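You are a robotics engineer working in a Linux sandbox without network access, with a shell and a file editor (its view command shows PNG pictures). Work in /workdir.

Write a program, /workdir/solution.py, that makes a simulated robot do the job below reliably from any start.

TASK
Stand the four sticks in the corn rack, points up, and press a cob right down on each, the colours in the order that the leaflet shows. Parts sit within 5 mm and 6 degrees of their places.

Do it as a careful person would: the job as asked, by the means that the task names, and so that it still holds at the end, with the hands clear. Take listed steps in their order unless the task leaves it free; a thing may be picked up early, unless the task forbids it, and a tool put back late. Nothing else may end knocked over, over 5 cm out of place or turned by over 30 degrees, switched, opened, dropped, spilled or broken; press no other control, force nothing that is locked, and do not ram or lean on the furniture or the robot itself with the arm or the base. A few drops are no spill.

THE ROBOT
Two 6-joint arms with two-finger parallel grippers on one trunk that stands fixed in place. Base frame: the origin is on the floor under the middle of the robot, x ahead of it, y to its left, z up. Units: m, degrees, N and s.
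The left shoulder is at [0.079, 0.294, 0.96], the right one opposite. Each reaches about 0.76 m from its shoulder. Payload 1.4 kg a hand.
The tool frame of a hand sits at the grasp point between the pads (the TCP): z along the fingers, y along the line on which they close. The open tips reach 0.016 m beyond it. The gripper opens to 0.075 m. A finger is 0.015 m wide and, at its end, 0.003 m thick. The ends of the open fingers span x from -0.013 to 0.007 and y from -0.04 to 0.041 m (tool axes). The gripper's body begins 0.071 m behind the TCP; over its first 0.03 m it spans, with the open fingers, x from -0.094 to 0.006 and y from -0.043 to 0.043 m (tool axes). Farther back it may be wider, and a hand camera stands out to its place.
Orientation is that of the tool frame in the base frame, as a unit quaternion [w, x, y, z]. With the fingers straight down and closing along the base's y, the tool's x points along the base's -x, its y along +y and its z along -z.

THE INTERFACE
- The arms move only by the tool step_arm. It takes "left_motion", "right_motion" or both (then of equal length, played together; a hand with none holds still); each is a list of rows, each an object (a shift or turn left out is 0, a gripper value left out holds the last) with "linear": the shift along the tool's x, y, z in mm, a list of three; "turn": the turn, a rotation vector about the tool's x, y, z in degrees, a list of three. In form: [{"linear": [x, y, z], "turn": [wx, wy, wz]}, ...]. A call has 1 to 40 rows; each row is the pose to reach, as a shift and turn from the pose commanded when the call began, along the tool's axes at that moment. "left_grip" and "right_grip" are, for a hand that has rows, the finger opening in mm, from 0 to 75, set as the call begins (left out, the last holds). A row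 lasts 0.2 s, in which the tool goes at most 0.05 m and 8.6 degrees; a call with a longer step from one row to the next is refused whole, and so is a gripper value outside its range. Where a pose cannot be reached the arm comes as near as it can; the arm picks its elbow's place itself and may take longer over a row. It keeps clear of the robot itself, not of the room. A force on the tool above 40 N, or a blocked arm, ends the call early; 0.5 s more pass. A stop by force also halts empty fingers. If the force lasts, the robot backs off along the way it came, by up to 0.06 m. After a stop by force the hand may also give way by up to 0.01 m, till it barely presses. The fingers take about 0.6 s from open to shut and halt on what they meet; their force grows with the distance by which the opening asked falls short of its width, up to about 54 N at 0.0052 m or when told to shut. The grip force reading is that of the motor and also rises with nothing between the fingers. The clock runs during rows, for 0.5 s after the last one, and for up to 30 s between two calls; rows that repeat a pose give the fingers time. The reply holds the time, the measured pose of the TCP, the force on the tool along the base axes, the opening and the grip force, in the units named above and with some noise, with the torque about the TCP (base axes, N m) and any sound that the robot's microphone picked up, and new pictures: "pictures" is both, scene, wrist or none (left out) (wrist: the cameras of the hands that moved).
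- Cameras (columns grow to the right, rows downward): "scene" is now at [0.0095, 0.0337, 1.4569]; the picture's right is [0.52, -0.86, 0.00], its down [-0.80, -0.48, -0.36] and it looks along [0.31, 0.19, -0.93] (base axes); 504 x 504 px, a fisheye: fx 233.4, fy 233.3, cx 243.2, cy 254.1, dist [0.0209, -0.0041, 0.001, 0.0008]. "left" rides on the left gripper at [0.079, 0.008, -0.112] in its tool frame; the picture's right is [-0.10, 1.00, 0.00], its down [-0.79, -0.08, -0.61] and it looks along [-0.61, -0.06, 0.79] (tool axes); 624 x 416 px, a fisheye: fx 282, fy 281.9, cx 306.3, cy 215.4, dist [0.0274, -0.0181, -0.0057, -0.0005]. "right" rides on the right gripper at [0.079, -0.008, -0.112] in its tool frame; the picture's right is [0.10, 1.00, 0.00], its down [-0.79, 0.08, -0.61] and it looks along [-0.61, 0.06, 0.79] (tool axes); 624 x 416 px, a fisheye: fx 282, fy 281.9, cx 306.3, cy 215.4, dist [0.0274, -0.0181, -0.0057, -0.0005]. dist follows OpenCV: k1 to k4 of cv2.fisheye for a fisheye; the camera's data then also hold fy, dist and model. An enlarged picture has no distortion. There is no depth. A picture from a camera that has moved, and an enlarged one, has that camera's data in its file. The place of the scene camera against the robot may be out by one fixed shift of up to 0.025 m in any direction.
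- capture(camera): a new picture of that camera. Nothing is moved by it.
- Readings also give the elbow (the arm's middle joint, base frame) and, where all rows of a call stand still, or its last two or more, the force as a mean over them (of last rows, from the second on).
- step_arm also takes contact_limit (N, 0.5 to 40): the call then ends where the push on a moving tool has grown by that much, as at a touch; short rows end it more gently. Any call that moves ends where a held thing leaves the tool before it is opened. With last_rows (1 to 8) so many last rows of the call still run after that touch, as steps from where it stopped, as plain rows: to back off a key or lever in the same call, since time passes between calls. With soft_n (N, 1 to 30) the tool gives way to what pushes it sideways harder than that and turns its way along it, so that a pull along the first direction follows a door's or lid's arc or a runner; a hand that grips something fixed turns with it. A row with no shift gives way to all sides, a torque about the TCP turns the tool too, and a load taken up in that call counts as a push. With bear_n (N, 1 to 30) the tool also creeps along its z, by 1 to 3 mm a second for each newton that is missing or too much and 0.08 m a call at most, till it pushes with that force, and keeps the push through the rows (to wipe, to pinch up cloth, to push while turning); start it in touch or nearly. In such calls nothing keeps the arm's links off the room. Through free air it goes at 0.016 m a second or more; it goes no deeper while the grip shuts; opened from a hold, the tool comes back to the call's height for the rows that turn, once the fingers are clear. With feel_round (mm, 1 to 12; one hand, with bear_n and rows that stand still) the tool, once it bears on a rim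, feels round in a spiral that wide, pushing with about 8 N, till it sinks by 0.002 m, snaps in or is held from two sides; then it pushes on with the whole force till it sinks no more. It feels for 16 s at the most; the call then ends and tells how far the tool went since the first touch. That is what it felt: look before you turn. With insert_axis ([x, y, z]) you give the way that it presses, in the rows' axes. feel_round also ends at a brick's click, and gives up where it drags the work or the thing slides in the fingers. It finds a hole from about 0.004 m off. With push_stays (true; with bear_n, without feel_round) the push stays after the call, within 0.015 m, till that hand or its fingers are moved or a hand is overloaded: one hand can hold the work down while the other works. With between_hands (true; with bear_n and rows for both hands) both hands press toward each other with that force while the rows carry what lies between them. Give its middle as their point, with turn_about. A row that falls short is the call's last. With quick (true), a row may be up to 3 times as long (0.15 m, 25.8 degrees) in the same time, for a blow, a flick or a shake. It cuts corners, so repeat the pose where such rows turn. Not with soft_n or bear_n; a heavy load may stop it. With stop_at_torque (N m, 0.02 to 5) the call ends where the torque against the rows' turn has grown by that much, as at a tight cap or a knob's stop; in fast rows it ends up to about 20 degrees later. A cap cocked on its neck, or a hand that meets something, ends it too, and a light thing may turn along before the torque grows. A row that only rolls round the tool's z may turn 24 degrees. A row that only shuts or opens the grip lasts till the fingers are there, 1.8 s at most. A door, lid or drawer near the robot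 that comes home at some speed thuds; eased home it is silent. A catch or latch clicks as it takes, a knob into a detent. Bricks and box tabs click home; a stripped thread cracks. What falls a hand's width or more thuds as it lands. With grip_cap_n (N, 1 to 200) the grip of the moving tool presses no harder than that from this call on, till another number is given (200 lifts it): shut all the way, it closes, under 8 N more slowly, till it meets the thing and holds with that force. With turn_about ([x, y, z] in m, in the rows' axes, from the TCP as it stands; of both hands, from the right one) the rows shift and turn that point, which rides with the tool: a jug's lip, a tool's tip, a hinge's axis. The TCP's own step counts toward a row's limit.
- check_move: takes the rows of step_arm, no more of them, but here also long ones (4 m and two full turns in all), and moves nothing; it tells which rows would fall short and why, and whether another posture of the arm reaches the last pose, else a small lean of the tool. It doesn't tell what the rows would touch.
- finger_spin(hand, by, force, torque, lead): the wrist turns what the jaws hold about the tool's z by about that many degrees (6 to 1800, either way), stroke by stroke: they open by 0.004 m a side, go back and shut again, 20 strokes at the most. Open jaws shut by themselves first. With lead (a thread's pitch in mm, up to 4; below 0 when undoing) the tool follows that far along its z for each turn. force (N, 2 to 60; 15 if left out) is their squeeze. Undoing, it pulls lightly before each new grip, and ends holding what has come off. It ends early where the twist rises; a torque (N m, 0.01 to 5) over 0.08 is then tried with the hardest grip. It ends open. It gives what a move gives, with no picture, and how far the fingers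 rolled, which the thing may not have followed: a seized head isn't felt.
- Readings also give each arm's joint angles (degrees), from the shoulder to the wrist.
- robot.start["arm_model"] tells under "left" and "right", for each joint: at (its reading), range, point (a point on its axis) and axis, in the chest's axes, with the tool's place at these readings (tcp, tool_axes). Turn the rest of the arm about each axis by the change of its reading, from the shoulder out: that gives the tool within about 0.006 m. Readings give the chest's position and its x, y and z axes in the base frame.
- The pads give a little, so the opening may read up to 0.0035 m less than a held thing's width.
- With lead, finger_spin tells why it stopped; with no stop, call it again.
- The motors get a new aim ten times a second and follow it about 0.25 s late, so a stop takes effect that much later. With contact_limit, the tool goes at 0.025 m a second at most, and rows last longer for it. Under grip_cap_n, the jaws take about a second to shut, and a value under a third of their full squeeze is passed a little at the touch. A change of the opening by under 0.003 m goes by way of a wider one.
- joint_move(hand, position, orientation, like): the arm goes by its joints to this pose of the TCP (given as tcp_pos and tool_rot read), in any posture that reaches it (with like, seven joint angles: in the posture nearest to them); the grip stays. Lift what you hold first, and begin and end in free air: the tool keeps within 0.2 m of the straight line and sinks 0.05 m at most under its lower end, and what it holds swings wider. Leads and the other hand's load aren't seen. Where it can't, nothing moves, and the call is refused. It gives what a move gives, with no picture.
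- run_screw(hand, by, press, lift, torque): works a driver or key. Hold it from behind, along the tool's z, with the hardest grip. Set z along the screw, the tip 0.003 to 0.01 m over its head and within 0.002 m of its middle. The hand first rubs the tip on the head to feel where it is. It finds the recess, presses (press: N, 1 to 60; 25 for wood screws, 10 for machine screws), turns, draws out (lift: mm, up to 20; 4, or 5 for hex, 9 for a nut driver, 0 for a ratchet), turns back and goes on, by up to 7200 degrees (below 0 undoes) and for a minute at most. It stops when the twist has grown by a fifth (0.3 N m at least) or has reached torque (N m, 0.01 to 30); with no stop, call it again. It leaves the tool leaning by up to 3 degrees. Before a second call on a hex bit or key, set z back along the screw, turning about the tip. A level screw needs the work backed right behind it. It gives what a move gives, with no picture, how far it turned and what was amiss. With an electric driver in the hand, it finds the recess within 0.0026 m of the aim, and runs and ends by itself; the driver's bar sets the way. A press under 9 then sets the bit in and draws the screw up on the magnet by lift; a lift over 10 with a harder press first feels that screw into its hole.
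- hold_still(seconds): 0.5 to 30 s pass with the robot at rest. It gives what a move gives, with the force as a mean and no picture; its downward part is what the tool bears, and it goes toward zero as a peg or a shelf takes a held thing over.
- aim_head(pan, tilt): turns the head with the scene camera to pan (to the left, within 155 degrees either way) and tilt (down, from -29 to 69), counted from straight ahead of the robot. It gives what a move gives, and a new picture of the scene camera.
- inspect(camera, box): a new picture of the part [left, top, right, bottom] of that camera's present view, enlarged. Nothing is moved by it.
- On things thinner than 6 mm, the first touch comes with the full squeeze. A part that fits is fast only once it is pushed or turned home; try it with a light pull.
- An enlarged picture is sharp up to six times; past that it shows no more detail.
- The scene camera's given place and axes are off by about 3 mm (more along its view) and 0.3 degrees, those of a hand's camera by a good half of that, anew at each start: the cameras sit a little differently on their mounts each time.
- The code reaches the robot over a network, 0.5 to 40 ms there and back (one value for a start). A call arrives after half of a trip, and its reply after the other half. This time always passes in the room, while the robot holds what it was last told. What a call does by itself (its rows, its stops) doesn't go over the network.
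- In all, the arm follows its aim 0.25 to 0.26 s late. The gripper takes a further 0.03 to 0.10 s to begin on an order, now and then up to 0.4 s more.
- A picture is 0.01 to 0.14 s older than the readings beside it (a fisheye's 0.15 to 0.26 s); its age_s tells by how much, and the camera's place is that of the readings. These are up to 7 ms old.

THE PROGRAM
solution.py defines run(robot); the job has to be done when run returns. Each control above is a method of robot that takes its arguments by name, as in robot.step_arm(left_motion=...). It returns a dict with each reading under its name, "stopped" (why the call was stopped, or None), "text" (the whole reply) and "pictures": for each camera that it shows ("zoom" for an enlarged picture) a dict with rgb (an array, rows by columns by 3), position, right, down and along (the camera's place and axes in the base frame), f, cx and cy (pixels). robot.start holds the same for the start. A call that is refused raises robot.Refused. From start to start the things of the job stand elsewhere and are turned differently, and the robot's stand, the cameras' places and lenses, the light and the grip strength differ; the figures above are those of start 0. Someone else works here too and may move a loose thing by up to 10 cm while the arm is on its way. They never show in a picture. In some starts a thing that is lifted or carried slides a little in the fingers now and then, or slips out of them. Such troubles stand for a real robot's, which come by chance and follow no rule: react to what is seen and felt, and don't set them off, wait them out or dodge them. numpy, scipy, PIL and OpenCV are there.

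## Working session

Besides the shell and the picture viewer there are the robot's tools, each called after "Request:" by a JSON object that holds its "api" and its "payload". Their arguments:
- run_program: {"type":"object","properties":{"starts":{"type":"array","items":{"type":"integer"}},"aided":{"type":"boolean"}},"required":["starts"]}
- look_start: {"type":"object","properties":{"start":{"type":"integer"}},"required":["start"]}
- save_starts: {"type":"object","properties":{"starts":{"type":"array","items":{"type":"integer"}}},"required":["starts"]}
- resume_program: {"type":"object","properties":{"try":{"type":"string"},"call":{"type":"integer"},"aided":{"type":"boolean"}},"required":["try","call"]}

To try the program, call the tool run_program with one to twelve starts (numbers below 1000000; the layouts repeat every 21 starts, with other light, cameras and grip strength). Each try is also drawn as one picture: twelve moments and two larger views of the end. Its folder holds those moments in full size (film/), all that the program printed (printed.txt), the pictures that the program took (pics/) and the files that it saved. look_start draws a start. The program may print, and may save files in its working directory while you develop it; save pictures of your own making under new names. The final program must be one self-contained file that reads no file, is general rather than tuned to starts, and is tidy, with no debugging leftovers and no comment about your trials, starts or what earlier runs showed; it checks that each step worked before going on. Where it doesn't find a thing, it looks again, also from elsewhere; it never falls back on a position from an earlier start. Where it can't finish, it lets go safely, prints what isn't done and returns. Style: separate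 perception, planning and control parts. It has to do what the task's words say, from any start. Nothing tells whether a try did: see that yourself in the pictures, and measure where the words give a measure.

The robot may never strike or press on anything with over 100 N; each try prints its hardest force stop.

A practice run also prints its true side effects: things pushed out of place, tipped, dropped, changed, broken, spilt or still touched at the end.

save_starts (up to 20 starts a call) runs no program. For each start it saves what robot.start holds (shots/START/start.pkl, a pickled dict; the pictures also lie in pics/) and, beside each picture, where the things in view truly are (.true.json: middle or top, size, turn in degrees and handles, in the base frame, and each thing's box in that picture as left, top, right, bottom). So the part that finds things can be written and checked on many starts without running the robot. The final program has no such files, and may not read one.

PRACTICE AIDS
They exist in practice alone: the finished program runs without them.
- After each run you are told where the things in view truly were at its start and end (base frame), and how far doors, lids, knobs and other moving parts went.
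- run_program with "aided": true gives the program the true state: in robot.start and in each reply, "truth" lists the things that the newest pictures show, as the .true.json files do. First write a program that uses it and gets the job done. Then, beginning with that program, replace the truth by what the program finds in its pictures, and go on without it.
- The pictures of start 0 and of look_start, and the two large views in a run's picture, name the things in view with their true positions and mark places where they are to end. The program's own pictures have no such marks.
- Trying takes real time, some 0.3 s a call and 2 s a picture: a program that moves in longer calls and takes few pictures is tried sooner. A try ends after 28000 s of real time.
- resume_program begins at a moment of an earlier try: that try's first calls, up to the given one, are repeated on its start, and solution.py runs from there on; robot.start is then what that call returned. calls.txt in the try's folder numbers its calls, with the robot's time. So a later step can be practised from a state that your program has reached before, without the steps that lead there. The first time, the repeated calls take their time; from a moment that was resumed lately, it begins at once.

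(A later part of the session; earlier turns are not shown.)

View /workdir/pics/m1.png

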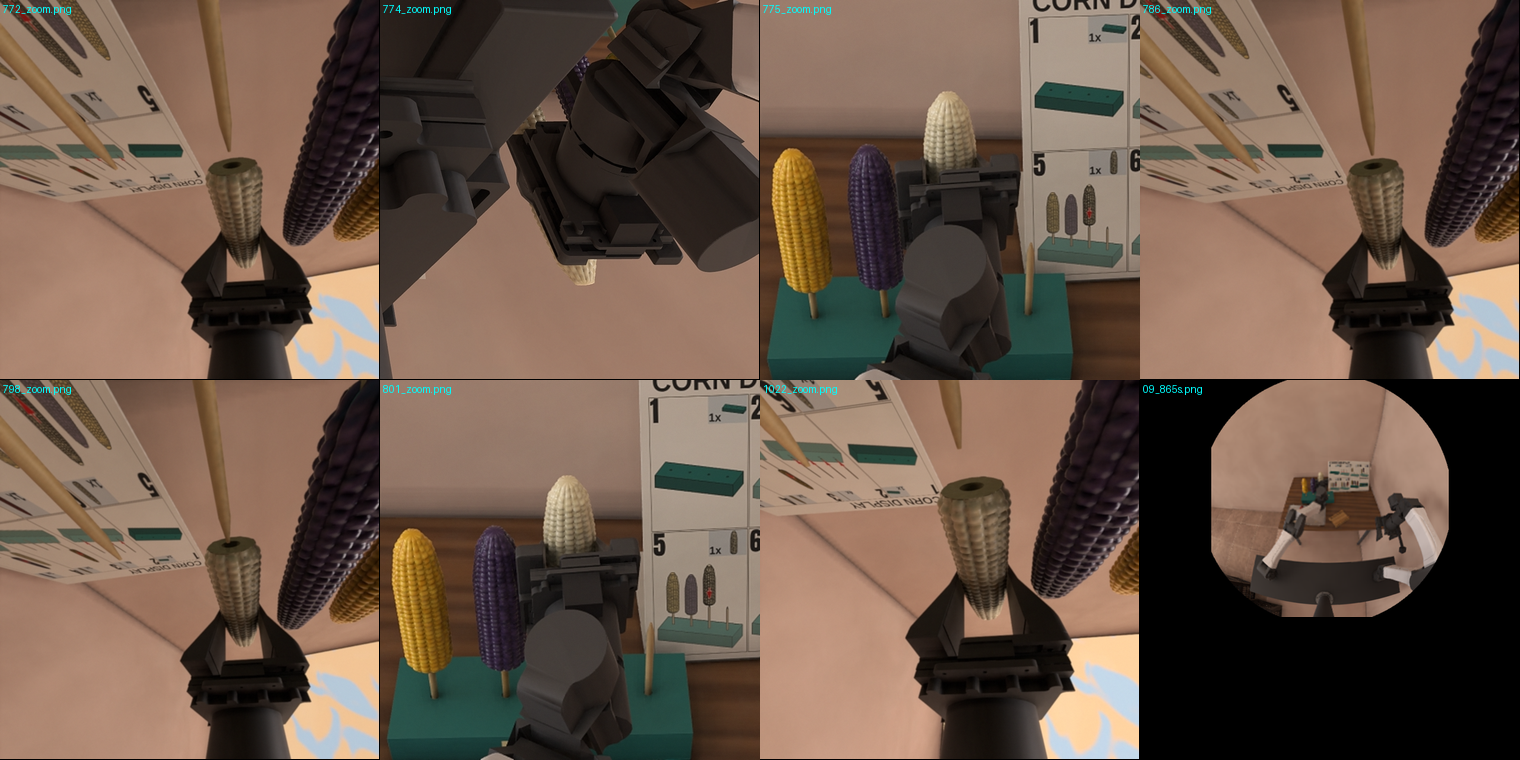

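```bash
cd /workdir/dev; cat parts/50_room.py; cat t_w2.py; cat layouts.py | head -40; cat t_b2.py | head -50
```

```text
# ======================================================================================
# Planning: free space and paths
# ======================================================================================

WIDE_OPEN = 0.075
PAD_MIDDLE, PAD_RADIUS = np.array([-0.005, 0.0, -0.003]), 0.018

# Balls (x, y, z, radius) that cover the links, each in its own frame.
LINK_BALLS = [np.array(balls) for balls in (
    [[0, 0, 0.11, 0.045], [0, 0, 0.19, 0.045], [0, 0, 0.264, 0.052]],
    [[x, 0, 0.06, 0.04] for x in (0.06, 0.12, 0.18, 0.245)],
    [[0.037, 0, 0, 0.04], [0.074, 0, 0, 0.042]])]
PALM_BALLS = np.array([[x, y, -0.093, 0.03] for x in (-0.068, -0.02) for y in (-0.022, 0.022)]
                      + [[-0.044, 0, -0.13, 0.04], [0.015, 0, -0.125, 0.022], [0.05, 0, -0.125, 0.02],
                         [0.088, 0, -0.122, 0.022]])
FINGER_BALLS = np.array([[x, y, z, radius] for xs, y, z, radius in (
    ((-0.01, -0.04, -0.068), 0.014, -0.06, 0.017), ((-0.008, -0.03, -0.052), 0.012, -0.042, 0.015),
    ((-0.005, -0.031), 0.007, -0.023, 0.012), ((-0.002, -0.02), 0.003, -0.006, 0.009),
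    ((-0.004,), 0.001, 0.008, 0.009)) for x in xs])
HAND_START = sum(len(balls) for balls in LINK_BALLS)
FINGERS_START = HAND_START + len(PALM_BALLS)
LOAD_START = FINGERS_START + 2 * len(FINGER_BALLS)
TRUNK = ((pose_of([-0.05, 0, 0.45]), np.array([0.17, 0.36, 0.48])),
         (pose_of([-0.03, 0, 1.2]), np.array([0.11, 0.09, 0.35])))


@dataclass
class Load:
    """A part in a hand, with its pose in the tool's frame."""
    part: Part
    seat: np.ndarray

    def touches_pads(self):
        return distance_to_part(PAD_MIDDLE, replace(self.part, pose=self.seat)) < PAD_RADIUS


def hand_balls(opening):
    finger = FINGER_BALLS + [0, opening / 2, 0, 0]
    return np.concatenate([PALM_BALLS, finger, finger * [1, -1, 1, 1]])


def carried(pose, balls):
    return apply(pose, balls[:, :3]), balls[:, 3]


def arm_balls(hand, q, opening, load=None):
    """Middles and radii of the balls that cover an arm and what it holds."""
    frames = link_frames(hand, q)
    tool = hand_balls(opening)
    if load:
        shape = load.part.shape
        heights = np.linspace(shape.radius, shape.length - shape.radius / 2, 7)
        tool = np.r_[tool, np.c_[apply(load.seat, np.outer(heights, Z)), shape.radius_at(heights) + 0.001]]
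    middles, radii = zip(*map(carried, frames[:3] + frames[-1:], LINK_BALLS + [tool]))
    return np.concatenate(middles, -2), np.concatenate(radii)


def gaps_between(a, b):
    """Gap from each ball of one set to the nearest ball of another."""
    return (np.linalg.norm(a[0][..., :, None, :] - b[0][..., None, :, :], axis=-1) - b[1]).min(-1) - a[1]


def distance_to_box(points, pose, half):
    beyond = np.abs((points - pose[:3, 3]) @ pose[:3, :3]) - half
    return np.linalg.norm(np.maximum(beyond, 0), axis=-1) + np.minimum(beyond.max(-1), 0)


def distance_to_part(points, part):
    shape = part.shape
    height = np.clip((points - part.pose[:3, 3]) @ part.axis, shape.radius / 2, shape.length - shape.radius / 2)
    return np.linalg.norm(points - part.at(height), axis=-1) - shape.radius_at(height)


def hidden_by_balls(eye, points, middles, radii):
    """Which points have one of the balls between them and the eye."""
    away = np.linalg.norm(middles - eye, axis=1) > radii + 0.025
    rays, offsets = points - eye, middles[away] - eye
    share = np.clip(offsets @ rays.T / np.sum(rays ** 2, 1), 0, 1)
    return (np.linalg.norm(share[..., None] * rays - offsets[:, None], axis=-1) < 0.9 * radii[away, None]).any(0)


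@dataclass
class Room:
    """What an arm has to keep clear of."""
    table: float = TABLE_HEIGHT_GUESS
    sides: tuple = (-0.4, 0.5)      # the arms stay between these values of y
    boxes: tuple = ()
    parts: tuple = ()
    other_arm: tuple = None
    give: float = 0.0               # the fingers may nudge lying parts aside by so much

    def gaps(self, hand, q, opening, load=None, reaching=False):
        """Gap between each ball of the arm and the nearest obstacle; reaching fingers may touch the table."""
        middles, radii = arm_balls(hand, q, opening, load)
        distance = middles[..., 2] - self.table - CLUTTER_HEIGHT
        if reaching:
            distance[..., FINGERS_START:] += CLUTTER_HEIGHT + 0.012
        distance = np.minimum(distance, np.minimum(middles[..., 1] - self.sides[0], self.sides[1] - middles[..., 1]))
        for box in self.boxes:
            distance = np.minimum(distance, distance_to_box(middles, *box))
        give = self.give * (np.arange(len(radii)) >= FINGERS_START)
        for part in self.parts:
            distance = np.minimum(distance, distance_to_part(middles, part) + give * part.lies)
        gaps = distance - radii
        gaps[..., :3] = np.maximum(gaps[..., :3], 0.03)     # the upper arm can hardly get out of the way
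        if self.other_arm is not None:
            gaps = np.minimum(gaps, gaps_between((middles, radii), self.other_arm))
        far = (middles[..., HAND_START:, :], radii[HAND_START:])
        own = [distance_to_box(far[0], *box) - far[1] for box in TRUNK]
        own.append(gaps_between(far, (middles[..., :5, :], radii[:5])))
        gaps[..., HAND_START:] = np.minimum(gaps[..., HAND_START:], np.min(own, 0))
        return gaps

    def hides(self, eye, points):
        """Which points lie in or behind the rack or one of the room's cobs."""
        line = points[:, None] + np.linspace(0, 0.6, 16)[:, None] * (eye - points[:, None])
        depths = [distance_to_box(line, *box) for box in self.boxes[:1]]
        depths += [distance_to_part(line, part) for part in self.parts if part.shape is COB]
        return np.any([(depth < 0.001).any(1) for depth in depths] + [np.zeros(len(points), bool)], 0)

    def clearance(self, hand, q, opening, load=None):
        return self.gaps(hand, q, opening, load).min(-1)


def plan_path(room, hand, start, goal, opening, load=None, margin=0.025):
    """Joint waypoints from start to goal that keep clear of the room, or None."""
    random = np.random.default_rng(0)

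    def passable(ends, vias):
        """Whether the way from one end to each via is free; near the end it may be as tight as the end."""
        fractions = np.linspace(0, 1, 15)[:, None]
        q = ends + fractions * (vias[:, None] - ends)
        gaps = room.gaps(hand, q, opening, load)
        gone = np.linalg.norm(forward(hand, q)[..., :3, 3] - forward(hand, ends)[:3, 3], axis=-1)
        wanted = np.minimum(margin, room.gaps(hand, ends, opening, load) - 0.002 + 0.1 * gone[..., None])
        return (gaps >= wanted).all((1, 2))

    def cost(a, b):
        return np.linalg.norm((a - b) * [1, 1, 0.8, 0.5, 0.4, 0.3], axis=-1)

    middle = (start + goal) / 2
    if passable(start, middle[None])[0] and passable(goal, middle[None])[0]:
        return [goal]
    leaving, arriving = [], []
    ends = forward(hand, np.array([start, goal]))
    for spread in (0.15, 0.3, 0.5, 0.8):
        vias = start + random.uniform(0, 1, (400, 1)) * (goal - start) + random.normal(0, spread, (400, 6))
        back, up = random.uniform(0, 0.3 * spread + 0.05, (2, 20, 1, 1))
        vias = np.r_[vias, solve_joints(hand, shifted(ends, up * Z - back * ends[:, :3, 2])).reshape(-1, 6)]
        vias = vias[joint_room(vias) > 3 * DEG]
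        vias = vias[room.clearance(hand, vias, opening, load) > margin]
        if not len(vias):
            continue
        out, back = passable(start, vias), passable(goal, vias)
        if (out & back).any():
            vias = vias[out & back]
            return [vias[np.argmin(cost(start, vias) + cost(vias, goal))], goal]
        leaving += list(vias[out])
        arriving += list(vias[back])
    if arriving:
        arriving = np.array(arriving)
        for first in sorted(leaving, key=lambda q: cost(start, q))[:25]:
            seconds = arriving[passable(first, arriving)]
            if len(seconds):
                return [first, seconds[np.argmin(cost(first, seconds) + cost(seconds, goal))], goal]
    return None


CAMERA_SEAT = {hand: np.array([0.079, 0.008 * SIGN[hand], -0.112]) for hand in HANDS}
CAMERA_TILT = 37.7 * DEG        # between the tool's z and the hand camera's axis


def viewpoint(hand, target, distance, azimuth, elevation, ahead=17 * DEG, roll=0.0):
    """Tool pose whose camera sees the target from there, by the given angle ahead of its axis."""
    sight = tool_axes(azimuth, elevation, roll)
    rot = sight @ turn(1, CAMERA_TILT - ahead)
    return pose_of(target - sight[..., 2] * np.asarray(distance)[..., None] - rot @ CAMERA_SEAT[hand], rot)


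def unlike(postures, count=4):
    """The first few postures, leaving out those that are much like an earlier one."""
    kept = []
    for q in postures:
        if len(kept) < count and all(np.abs(q - other).max() > 15 * DEG for other in kept):
            kept.append(q)
    return kept


def survey_postures(room, hand, rack, count):
    """Postures, as unlike each other as can be, from which a hand's camera sees the whole rack."""
    random = np.random.default_rng(1)
    n = 3000
    target = apply(rack, RACK_HEIGHT * Z)
    ahead = target - ARM_ROOT[hand]
    distance = random.uniform(0.24, 0.5, n)
    poses = viewpoint(hand, target + random.normal(0, [0.04, 0.04, 0], (n, 3)), distance,
                      np.arctan2(ahead[1], ahead[0]) + random.uniform(-45, 45, n) * DEG,
                      random.uniform(28, 70, n) * DEG, roll=random.uniform(-50, 50, n) * DEG)
    q = solve_joints(hand, poses)
    seen = apply(inverse(poses), apply(rack, RACK_CORNERS)) - CAMERA_SEAT[hand]
    rise = np.arctan2(seen[..., 0], seen[..., 2]) + CAMERA_TILT
    good = ((joint_room(q) > 6 * DEG) & (room.clearance(hand, q, WIDE_OPEN) > 0.05)
            & (rise.min(1) > -3 * DEG) & (rise.max(1) < 36 * DEG)
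            & (angle_between(seen, turn(1, -CAMERA_TILT) @ Z).max(1) < 44 * DEG))
    if not good.any():
        return []
    q, distance, rise = q[good], distance[good], rise[good]
    chosen = [np.argmin(np.abs(rise - 18 * DEG).max(1) + np.abs(distance - 0.42) + 0.2 * np.abs(q[:, 4:]).sum(1))]
    while len(chosen) < min(count, len(q)):
        chosen.append(np.linalg.norm(q[:, None] - q[chosen], axis=-1).min(1).argmax())
    tour, left = [chosen[0]], chosen[1:]
    while left:
        tour.append(min(left, key=lambda k: np.abs(q[k] - q[tour[-1]]).max()))
        left.remove(tour[-1])
    return q[tour]


def overhead_postures(room, hand, spot):
    """Postures from which a hand's camera looks down on a spot of the table; the steepest first."""
    distance, elevation, aside = combinations((0.3, 0.36, 0.42), np.arange(80, 34, -5) * DEG, (0, -0.4, 0.4))
    azimuth = np.arctan2(*(spot - ARM_ROOT[hand])[1::-1]) + aside
    q = solve_joints(hand, viewpoint(hand, spot, distance, azimuth, elevation))
    q = q[np.argsort(np.abs(aside) - elevation)]
    return unlike(q[(joint_room(q) > 5 * DEG) & (room.clearance(hand, q, WIDE_OPEN) > 0.04)])


def watch_postures(room, hand, vital, wanted, eyes):
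    """Postures from which a hand's camera sees the vital points, and most of the wanted ones, from a new side."""
    random = np.random.default_rng(4)
    n = 6000
    target = vital.mean(0)
    azimuth, distance = random.uniform(-120, 120, n) * DEG, random.uniform(0.18, 0.55, n)
    elevation, roll = random.uniform(11, 45, n) * DEG, random.normal(0, 8, n) * DEG
    poses = viewpoint(hand, target, distance, azimuth, elevation, random.uniform(12, 26, n) * DEG, roll)
    q = solve_joints(hand, poses)
    novelty = np.min([np.abs(np.sin(azimuth - np.arctan2(*(target - eye)[1::-1]))) for eye in eyes], 0)
    merit = novelty - 1.2 * distance - 0.5 * elevation - 0.3 * np.abs(roll)
    chosen = np.flatnonzero(joint_room(q) > 5 * DEG)
    chosen = chosen[room.clearance(hand, q[chosen], WIDE_OPEN) > 0.035]
    points = np.r_[vital, wanted]
    ranking = {}
    for k in chosen[np.argsort(-merit[chosen])]:
        eye = apply(poses[k], CAMERA_SEAT[hand])
        lines = eye + np.linspace(0, 1.4, 90)[:, None, None] * (vital - eye)
        if any((distance_to_part(lines if part.shape is STICK else lines[:64], part) < 0.01).any()
               for part in room.parts):
            continue
        hidden = (hidden_by_balls(eye, points, room.other_arm[0], room.other_arm[1] + 0.004)
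                  | hidden_by_balls(eye, points, *carried(poses[k], hand_balls(WIDE_OPEN))) | room.hides(eye, points))
        if not hidden[:len(vital)].any():
            ranking[k] = merit[k] - 0.5 * hidden.mean()
        if len(ranking) >= 60:
            break
    return unlike(q[sorted(ranking, key=ranking.get, reverse=True)])


def plan_retreat(room, hand, pose, opening, load=None, distance=0.07):
    """Tool pose to draw back to in a straight line, with the fingers sliding along what lies between them."""
    ways = turn(1, np.arange(-90, 91, 10) * DEG) @ -Z @ pose[:3, :3].T
    ways = np.r_[ways, [Z]] if load else ways
    steps = np.linspace(0, distance, 8)[:, None, None] * ways
    q = solve_joints(hand, shifted(pose, steps))
    gaps = room.gaps(hand, q, opening, load)
    scraping = np.minimum(gaps - np.minimum(gaps[0], 0.015), 0).min((0, 2))
    merit = (np.minimum(gaps[-1].min(-1), 0.04) + 3 * scraping + 0.3 * np.minimum(joint_room(q[1:]).min(0), 3 * DEG)
             + (0.03 if load else 0.005) * ways[:, 2])
    return shifted(pose, steps[-1, merit.argmax()])


PARK = {"left": solve_joints("left", pose_of([0.24, 0.42, 1.0], tool_axes(25 * DEG, 85 * DEG))),
        "right": solve_joints("right", pose_of([0.24, -0.3, 1.0], tool_axes(0.0, 85 * DEG)))}


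exec(open('/workdir/dev/t_w.py').read().split("if __name__")[0])
def why(room, hand, vital, wanted, eyes):
  for name,D,E,S in (('now',.55,45,room.sides),('side.42',.55,45,(-.42,.6)),('side.38',.55,45,(-.38,.6)),('wide',.7,60,room.sides)):
    room=replace(room,sides=S)
    random = np.random.default_rng(4); n = 6000; target = vital.mean(0)
    azimuth, distance = random.uniform(-120, 120, n) * DEG, random.uniform(0.18, D, n)
    elevation, roll = random.uniform(11, E, n) * DEG, random.normal(0, 8, n) * DEG
    poses = viewpoint(hand, target, distance, azimuth, elevation, random.uniform(12, 26, n) * DEG, roll)
    q = solve_joints(hand, poses); a = np.flatnonzero(joint_room(q) > 5 * DEG); cl=room.clearance(hand, q[a], WIDE_OPEN); b = a[cl > 0.035]
    c=Counter(); good=[]
    for k in b:
        eye = apply(poses[k], CAMERA_SEAT[hand]); lines = eye + np.linspace(0, 1.4, 90)[:, None, None] * (vital - eye)
        r=(any((distance_to_part(lines if part.shape is STICK else lines[:64], part) < 0.01).any() for part in room.parts),hidden_by_balls(eye, vital, room.other_arm[0], room.other_arm[1] + 0.004).any(),hidden_by_balls(eye, vital, *carried(poses[k], hand_balls(WIDE_OPEN))).any(),room.hides(eye,vital).any())
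        c[''.join(l for l,x in zip('LAFH',r) if x)]+=1
        if not any(r): good.append(k)
    print(name,'reach',len(a),'clear',len(b),(cl>.02).sum(),dict(c), 'az',np.percentile(azimuth[good]/DEG,[0,50,100]) if good else '', 'd',np.percentile(distance[good]*100,[0,50]) if good else '')
  return []
watch_postures=why
case(('039_start306','cob3'),'053_start1020',946,'left',3,COB)
case(('034_start131','stick2'),'053_start1034',662,'left',2,STICK)
for s in range(300,312):
    j=loadstate('039_start%d'%s,'cob3'); q=np.array([-30,70,-50,-20,30,0])*DEG
    print(s,'L',s%21,'side %.2f'%j.site.sides[0],j.site.rack[:2,3]*1000,*[j.site.calibration.joint_errors(h,q*[SIGN[h],1,1,1,SIGN[h],1])/DEG for h in HANDS])
import json,numpy as np
def layout(s):
    T={}
    for k in (s,s+21,s+42):
        for c in ['scene','left','right']:
            try: L=json.load(open(f'/workdir/shots/{k}/pics/000_{c}.true.json'))['things']
            except: continue
            for t in L: T[(t['name'],tuple(t['centre']))]=t
    o={'sticks':[],'cobs':{}}
    for t in T.values():
        y=np.radians(t['yaw']); c=np.array(t['centre'])
        if t['name']=='corn rack': o['rack']=(c,y); o['holes']=[np.array([c[0]+k*np.cos(y),c[1]+k*np.sin(y),0.785]) for k in (-.105,-.035,.035,.105)]
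        elif t['name']=='corn stick': o['sticks'].append((c,y+np.pi/2))
        elif 'corn cob' in t['name']: o['cobs'][t['name'].split()[0]]=(c,y+np.pi/2)
    o['sticks'].sort(key=lambda a:-a[0][1])
    return o
from seq import *
import glob
for d in sorted(glob.glob('/workdir/runs/053*')):
    key = lambda f: int(f.split('/')[-1].split('_')[0]); out=[]
    for f in sorted(glob.glob(d+'/pics/*zoom.json'), key=key):
        p = camera_pose(json.load(open(f)))
        if p[2,3]>1.35: continue
        for h in HANDS:
            t=p@inverse(mount(h))
            if apart(t,forward(h,PARK[h]))<.05: out.append(key(f))
    print(d[-4:],'looks from park',len(out),out[:1])
```

```bash
cd /workdir/dev; cat t_w.py; cat t_b3.py; python t_b3.py 054; cat parts/70_scout.py
```

```text
exec(open('/workdir/dev/ld.py').read())
np.set_printoptions(precision=1,suppress=True,linewidth=200)
def case(state, run, pic, hand, number, shape, rack=None):
    job=loadstate(*state); site,body=job.site,job.body
    tool=camera_pose(json.load(open('/workdir/runs/%s/pics/%d_zoom.json'%(run,pic))))@inverse(body.mounts[hand])
    print('rack',site.rack[:3,3]*1000,site.calibration.values[45]/DEG,'sides',site.sides, list((s.name,n) for s,n in site.placed))
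    q=solve_joints(hand,tool); print('q',q/DEG,'bend',(q[2]-ELBOW_STRAIGHT)/DEG)
    stick=[site.placed[STICK,number]] if shape is COB else []
    mouth=site.hole(number)+(STICK.length+STICK.seat if stick else 0)*Z
    tool[:2,3]=mouth[:2]
    seat=inverse(tool)@part_pose(mouth+0.007*Z,Z); print('grip',inverse(seat)[:3,3]*1000,'pitch',np.arcsin(-tool[2,2])/DEG)
    room=site.room(without=stick); w=site.wanted(shape,number)
    print('score',best_placing(room,hand,inverse(seat)[None],shape,w.pose)[1])
    for sb in (0,1,2,3):
        r=Route(room,shape,w.pose,[(hand,inverse(seat))]*sb); print(sb,'direct',r.direct(hand,inverse(seat)[None]),'onward',r.onward(hand,inverse(seat)[None]).max())
    stages=[poised(tool,seat,mouth+h*Z,Z) for h in (.03,0,-.04)]
    balls=[arm_balls(hand,solve_joints(hand,s),WIDE_OPEN) for s in stages]
    room=replace(room,other_arm=tuple(map(np.concatenate,zip(*balls))))
    wanted=mouth+np.outer(np.linspace(-.08 if stick else 0,shape.length,14),Z); vital=mouth+np.outer([.002,.012],Z)
    print('watch',len(watch_postures(room,OTHER[hand],vital,wanted,[apply(tool,CAMERA_SEAT[hand])])))
    print('vital to balls',[((np.linalg.norm(b[0][:,None]-vital,axis=-1).T-b[1]).min(1)*1000) for b in balls])
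    return job
if __name__=='__main__':
    case(('039_start306','cob3'),'053_start1020',946,'left',3,COB)
    case(('034_start131','stick2'),'053_start1034',662,'left',2,STICK)
from seq import *
import glob
# line-ups: consecutive hand looks; the working hand is the one whose tool is over the rack
for d in sorted(glob.glob('/workdir/runs/%s*'%sys.argv[1])):
    key = lambda f: int(f.split('/')[-1].split('_')[0]); P=[]
    for f in sorted(glob.glob(d+'/pics/*zoom.json'), key=key):
        p = camera_pose(json.load(open(f)))
        if p[2,3]<1.35: P.append(p)
    out=[]; i=0
    while i<len(P)-3:
        n=1
        while i+2*n+1<len(P) and apart(P[i],P[i+2*n])<.04: n+=1
        h='left' if P[i][1,3]>P[i+1][1,3] else 'right'; t=P[i]@inverse(mount(h))
        if n>1 and t[0,3]>.56:
            q=solve_joints(h,P[i+2*n-2]@inverse(mount(h))); o=OTHER[h]
            parked=apart(P[i+2*n-1]@inverse(mount(o)),forward(o,PARK[o]))<.05
            out.append('%s%.0f%s%s/%d'%(h[0],(q[2]-ELBOW_STRAIGHT)/DEG,'F'*int(t[2,0]>0),'P'*int(parked),n)); i+=2*n
        else: i+=1
    print(d[-4:],'L%d'%(int(d.split('start')[1])%21),*out[:15])
1020 L12 l56/10 l45/6 l51/10 r52/4 l85/2 l46/2 r68/2 l22/8
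1034 L5 l84/3 l29/5 l40/4 l68/7 l35/4 l45P/2 l87P/3 l106P/2
1050 L0 l44/2 l55/4 l49/7 r39/3 l81/2 l66/2 l50P/3 l32/3
1053 L3 l46/6 l38/2 l26/3 r40/4 l66/2 l52/2 l40/4 r44/2
1054 L4 l52/8 l50/6 l40/2 l49/2 l86/2 l59P/2 l59/4 l42P/4
1055 L5 l83/3 l32/31 l43/4 l65/2 l43P/2 l51/2 l90P/2 l110P/3
1056 L6 l37/3 l51/4 r34/15 r52/3 l67P/2 l60/2 r69/2 r46/2
1059 L9 l25/3 r32/5 r41/3 r42/4 l40/3 r42/2 r64/2 r65/2
1062 L12 l54/8 l40/4 l46/3 r51/5 l86/3 l48/2 r68/2 l26/3
1063 L13 l53/3 l49/3 l63/5 l51/4 l85/2 l79P/2 l42/2 l53P/4
1068 L18 l39/2 l43/3 l33/6 r37/2 l66P/2 l58/2 l42P/44 r46/3
1070 L20 l41/6 l36/2 l31/2 r34/4 l61/2 l55P/2 l41P/4 r47/2
# ======================================================================================
# Control: looking round and moving about
# ======================================================================================

TABLE_AREA = np.array([[0.35, 0.45, TABLE_HEIGHT_GUESS], [0.9, -0.4, TABLE_HEIGHT_GUESS]])
RACK_SPACE = np.r_[RACK_CORNERS, RACK_HOLES + (COB.seat + COB.length) * Z]
SEARCH_SPOTS = np.array([(x, y, TABLE_HEIGHT_GUESS) for x in (0.42, 0.7) for y in (0.3, 0.0, -0.3)])
SEARCH_RADIUS = 0.215
LYING_HEIGHT = {STICK: 0.015, COB: 0.024}       # of the axis over the table, roughly
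HEAD_TURNS = np.array([[0, 48], [15, 42], [-15, 54]]) * DEG
SURVEY_LOOKS = 7


def square(middle, radius):
    return middle + radius * heading(np.arange(4) * np.pi / 2)


class Site:
    """What is known of the table, and the robot's ways of finding it out and of getting about."""

    def __init__(self, body):
        self.body = body
        self.sides = (-0.42, 0.6)
        self.leaflet, self.order = None, None
        self.lying = []
        self.missed = []        # the points at which a hand did not get what seemed to lie there
        self.placed = {}        # the parts that stand in the rack, by shape and number of the hole

    @property
    def calibration(self):
        return self.body.calibration

    @property
    def rack(self):
        return self.calibration.rack()

    def hole(self, number):
        return apply(self.rack, RACK_HOLES[number])

    def wanted(self, shape, number):
        """The part that belongs at a hole, as it should stand."""
        colour = "wood" if shape is STICK else self.order[number]
        return Part(shape, part_pose(self.hole(number) + shape.seat * Z, Z), colour)

    def empty_holes(self):
        return [number for number in HOLE_NUMBERS if (STICK, number) not in self.placed]

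    def room(self, hand=None, without=(), headroom=0.0):
        """The room as it is for one arm, or with no arm in it."""
        boxes = [(self.rack @ pose_of(RACK_HEIGHT / 2 * Z), np.r_[RACK_HALF, RACK_HEIGHT / 2])]
        if self.leaflet is not None:
            boxes.append((self.leaflet @ pose_of([0, LEAFLET_SIZE[1] / 2, -0.1]), np.r_[LEAFLET_SIZE / 2, 0.1] + 0.008))
        parts = [part for part in self.lying + list(self.placed.values()) if part not in without]
        return Room(self.rack[2, 3] + headroom, self.sides, boxes, parts, hand and self.body.balls(OTHER[hand]))

    def room_round(self, part):
        """The room for picking a part up; for one that lies on the rack, the rack's top is the table."""
        room, top = self.room(without=[part]), self.hole(0)[2]
        return replace(room, table=top, boxes=room.boxes[1:]) if part.middle[2] > top else room

    def hidden(self, view, part, points):
        """Which points of a part the arms or other things hide from a view."""
        itself = [other for other in self.room().parts if np.linalg.norm(other.middle - part.middle) < 0.03]
        hidden = self.room(without=itself).hides(view.eye, points)
        for hand in HANDS:
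            arm = arm_balls(hand, self.body.joints(hand), self.body.opening(hand))
            hidden |= hidden_by_balls(view.eye, points, *arm)
        return hidden

    # ---- moving about

    def check_move(self, hand, stopped):
        if self.body.load[hand] and not self.body.holds(hand):
            part, self.body.load[hand] = self.body.load[hand].part, None
            self.body.relax(hand)
            raise Trouble(f"the {part} has slipped out of the {hand} hand")
        if stopped:
            raise Trouble(f"the {hand} arm was stopped ({stopped})")

    def go_to_any(self, hand, postures, headroom=0.0):
        """Take an arm to the first of these postures that has a free path; returns whether one has."""
        body, room = self.body, self.room(hand, headroom=headroom)
        for q in postures:
            if np.abs(body.joints(hand) - q).max() < 1.5 * DEG:
                return True
            for berth in (0.0, 0.03, 0.07):
                wary = replace(room, other_arm=(room.other_arm[0], room.other_arm[1] + berth))
                path = plan_path(wary, hand, body.joints(hand), q, body.opening(hand), body.load[hand])
                if path is None:
                    break
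                if body.can_follow(hand, path):
                    self.check_move(hand, body.follow(hand, path))
                    return True
        return False

    def go(self, hand, q, headroom=0.0):
        if not self.go_to_any(hand, [q], headroom):
            raise Trouble(f"no free path for the {hand} arm")

    def glide(self, hand, pose, stride=0.02):
        self.check_move(hand, self.body.glide(hand, pose, stride))

    def draw_back(self, hand):
        """Take a hand a little way out of a tight spot; most of that way will do."""
        body = self.body
        goal = plan_retreat(self.room(hand), hand, body.pose(hand), body.opening(hand), body.load[hand])
        stopped = body.glide(hand, goal)
        self.check_move(hand, apart(body.pose(hand), goal) > 0.035 and stopped)

    def park(self, *hands, headroom=0.0):
        """Take arms out of the way; one that is hemmed in goes last."""
        hands = sorted(hands, key=lambda hand: np.abs(self.body.joints(hand) - PARK[hand]).sum())
        for hand in [hand for hand in hands if not self.go_to_any(hand, [PARK[hand]], headroom)]:
            if not self.go_to_any(hand, [PARK[hand]]):
                self.draw_back(hand)
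                self.go(hand, PARK[hand])

    # ---- the first survey

    def survey(self, head_turn):
        """Find the rack, the leaflet and the parts, and calibrate the robot on the rack."""
        self.body.calibration = Calibration()
        self.park(*HANDS, headroom=0.1)
        self.body.turn_head(*head_turn)
        overview = self.body.look("scene", TABLE_AREA, margin=0.0)
        if not (self.find_rack(overview) and self.find_leaflet(overview)):
            raise Trouble("the rack or the leaflet is not in sight")
        beside = self.body.look("scene", square(np.array([0.64, -0.55, self.rack[2, 3]]), 0.24), margin=0.1)
        self.calibrate("left")
        self.sides = (right_edge(self.body.place(beside), self.rack[2, 3]) + 0.02, self.sides[1])
        self.calibrate("right")
        if label_side([sight for sight, _ in self.calibration.sights]) < 0:
            self.calibration.turn_rack_round()
        self.calibration.settle()
        self.find_leaflet(self.body.place(overview))
        self.search_table()

    def find_rack(self, overview):
        rough = spot_rack(overview, self.rack[2, 3])
        if rough is None:
            return False
        if rough[:3, 0] @ self.rack[:3, 0] < 0:
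            rough = rough @ spun(np.pi)
        trial = copy.deepcopy(self.calibration)
        trial.restart_rack(rough)
        view = self.body.look("scene", apply(rough, RACK_CORNERS))
        sight = sight_rack(view, rough, trial.doubt_against_rack(view), self.empty_holes())
        if sight is None or not trial.learn(sight):
            return False
        self.body.calibration = trial
        self.placed = {place: self.wanted(*place) for place in self.placed}
        return True

    def find_leaflet(self, overview):
        leaflet = find_leaflet(overview, self.rack)
        if leaflet is None:
            return False
        self.leaflet = leaflet
        last_picture = np.array([[0.25, 0, 0], [0.5, 0.45, 0]]) * np.r_[LEAFLET_SIZE, 0]
        for corners, margin in ((last_picture, 0.2), (LEAFLET_CORNERS, 0.05)):
            self.order = self.order or read_order(self.body.look("scene", apply(leaflet, corners), margin), leaflet)
        return self.order is not None

    def tour(self, hand, count):
        """Take a hand's camera to one place after another from which it sees the rack."""
        self.body.grip(hand, WIDE_OPEN)
        for q in survey_postures(self.room(hand, headroom=0.03), hand, self.rack, count):
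            if self.go_to_any(hand, [q], headroom=0.05):
                yield
        self.park(hand, headroom=0.05)

    def calibrate(self, hand):
        learned = 0
        for count in (SURVEY_LOOKS, 2 * SURVEY_LOOKS):
            for _ in self.tour(hand, count):
                view = self.body.look(hand, apply(self.rack, RACK_CORNERS), margin=0.3)
                sight = sight_rack(view, self.rack, view.doubt)
                learned += sight is not None and self.calibration.learn(sight)
            if learned >= 4:
                return
        raise Trouble(f"the {hand} camera cannot make out the rack")

    # ---- the rack and what stands in it

    def look_at_rack(self, camera):
        """A view of the rack and all that it may hold, with the marks of the rack's edges if they are found."""
        view = self.body.look(camera, apply(self.rack, RACK_SPACE), margin=0.05)
        sight = sight_rack(view, self.rack, view.doubt, self.empty_holes())
        return view, sight and replace(sight.marks, points=apply(self.rack, sight.marks.points))

    def fit_standing(self, part, looks):
        """The fit of a part that should stand in the rack, or None if it is not seen there."""
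        fit = Fit([view for view, _ in looks], [Guess(part, standing_doubt(part.shape))], self.hidden,
                  {view: marks for view, marks in looks if marks})
        return fit if max(fit.agreement(view.camera) for view in fit.views) > 0.6 else None

    def check_rack(self):
        if rack_strays(self.body.look("scene", apply(self.rack, RACK_SPACE), margin=0.05), self.rack, self.leaflet):
            raise Trouble("the rack has been moved")

    def follow_rack(self):
        """A look at the rack with the scene camera, after finding it anew if it has moved."""
        view, marks = self.look_at_rack("scene")
        if marks and np.percentile(np.abs(marks.misses(view, view.pose)), 85) < 2.0:
            return view, marks
        for pan, tilt in HEAD_TURNS:
            self.body.turn_head(pan, tilt)
            if self.find_rack(self.body.look("scene", TABLE_AREA, margin=0.0)):
                return self.look_at_rack("scene")
        raise Trouble("the rack is not in sight")

    def take_stock(self, unsure):
        """Check what stands in the rack, and look for a part at the unsure place too.

        Returns, for each place, how far the part that stands there is seen to be off it.
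        """
        look, offsets = self.follow_rack(), {}
        places = [place for place in self.placed if place[0] is COB or (COB, place[1]) not in self.placed]
        for place in places + [unsure] * (unsure is not None and unsure not in self.placed):
            part = self.wanted(*place)
            fit = self.fit_standing(part, [look])
            if fit is None and place in self.placed:
                fit = self.look_closer(part)
            self.placed.pop(place, None)
            if fit is not None:
                self.placed[place], offsets[place] = part, replace(part, pose=fit.pose()).middle - part.middle
        return offsets

    def look_closer(self, part):
        """Fit a standing part from the hands' cameras; None if they don't see it either."""
        for hand in HANDS:
            if self.body.load[hand] is None:
                for _ in self.tour(hand, 3):
                    if fit := self.fit_standing(part, [self.look_at_rack(hand)]):
                        self.park(hand)
                        return fit
        return None

    # ---- lying parts

    def parts_in(self, view, colour, around, radius):
        """The lying parts of a colour that a view shows near a point."""
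        height = self.rack[2, 3] + LYING_HEIGHT[shape_of(colour)]
        parts = []
        for spotted in spot_parts(view, colour, np.r_[around[:2], height], radius):
            line = np.linspace(view.eye, spotted.middle, 300)
            if any(distance_to_part(line, part).min() < 0.004 for part in self.placed.values()):
                continue
            on_top = view.on_level(view.project(spotted.middle), self.hole(0)[2] + spotted.shape.radius)
            if np.all(np.abs(apply(inverse(self.rack), on_top)[:2]) < RACK_HALF):
                spotted.pose = shifted(spotted.pose, on_top - spotted.middle)
            parts.append(confirm_part([view], spotted, self.hidden))
        return [part for part in parts if part]

    def search_near(self, around, camera="scene"):
        """Bring up to date which parts lie near a point."""
        around = np.r_[around[:2], self.rack[2, 3] + 0.02]
        view = self.body.look(camera, square(around, SEARCH_RADIUS + 0.04), margin=0.0)
        away = [part.colour for part in self.placed.values() if part.shape is COB]
        away += [load.part.colour for load in self.body.load.values() if load and load.part.shape is COB]
        for colour in ["wood"] * bool(self.empty_holes()) + [colour for colour in COB_COLOURS if colour not in away]:
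            found = self.parts_in(view, colour, around, SEARCH_RADIUS)
            reach = SEARCH_RADIUS - 0.03 if camera == "scene" else 0.0
            self.lying = found + [part for part in self.lying if part.colour != colour or (
                np.linalg.norm(part.middle - around) > reach
                and all(np.linalg.norm(part.middle - new.middle) > 0.02 for new in found))]

    def search_table(self):
        self.lying = []
        for spot in SEARCH_SPOTS:
            self.search_near(spot)

    def searches(self):
        """Look over the table again and again, from ever other places."""
        for pan, tilt in HEAD_TURNS[::-1]:
            self.body.turn_head(pan, tilt)
            self.search_table()
            yield
        for hand in HANDS:
            self.body.grip(hand, WIDE_OPEN)
            for spot in SEARCH_SPOTS[SIGN[hand] * SEARCH_SPOTS[:, 1] >= 0]:
                if self.go_to_any(hand, overhead_postures(self.room(hand), hand, spot), headroom=0.04):
                    self.search_near(spot, hand)
                    yield
            self.park(hand)

    def look_again(self, part, hand):
        """Fit a lying part anew from close by; returns how far its ends are from where they seemed to be."""
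        views = [self.body.look(camera, part.ends, margin=0.3) for camera in (hand, "scene")]
        seen = confirm_part(views, part, self.hidden, thorough=True)
        if seen is None:
            self.missed.append(part.middle)
            raise Trouble(f"the {part} is not where it was")
        error, part.pose = np.linalg.norm(seen.ends - part.ends, axis=1).max(), seen.pose
        self.lying = [other for other in self.lying
                      if other is part or distance_to_part(other.middle, part) > 0.004]
        return error

    def misses(self, part):
        return sum(np.linalg.norm(point - part.middle) < 0.015 for point in self.missed)

    def known(self, colour):
        """The lying parts of a colour: those on the rack first, then from left to right, the doubtful ones last."""
        best = sorted((part for part in self.lying if part.colour == colour),
                      key=lambda part: self.misses(part) // 2 - part.merit)
        best = best[:len(self.empty_holes()) if colour == "wood" else 1]
        return sorted(best, key=lambda part: (self.misses(part), part.merit < 0.75 * best[0].merit,
                                              part.middle[2] < self.hole(0)[2], -part.middle[1]))

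    def find(self, colour):
        """The lying parts of a colour, freshly seen."""
        def any_likely():
            return any(self.misses(part) < 2 for part in self.known(colour))

        if self.known(colour):
            self.search_near(self.known(colour)[0].middle)
        if not any_likely():
            any(any_likely() for _ in self.searches())
        self.park(*HANDS)
        if not self.known(colour):
            raise Trouble(f"no {name_of(colour)} is in sight")
        return self.known(colour)
```

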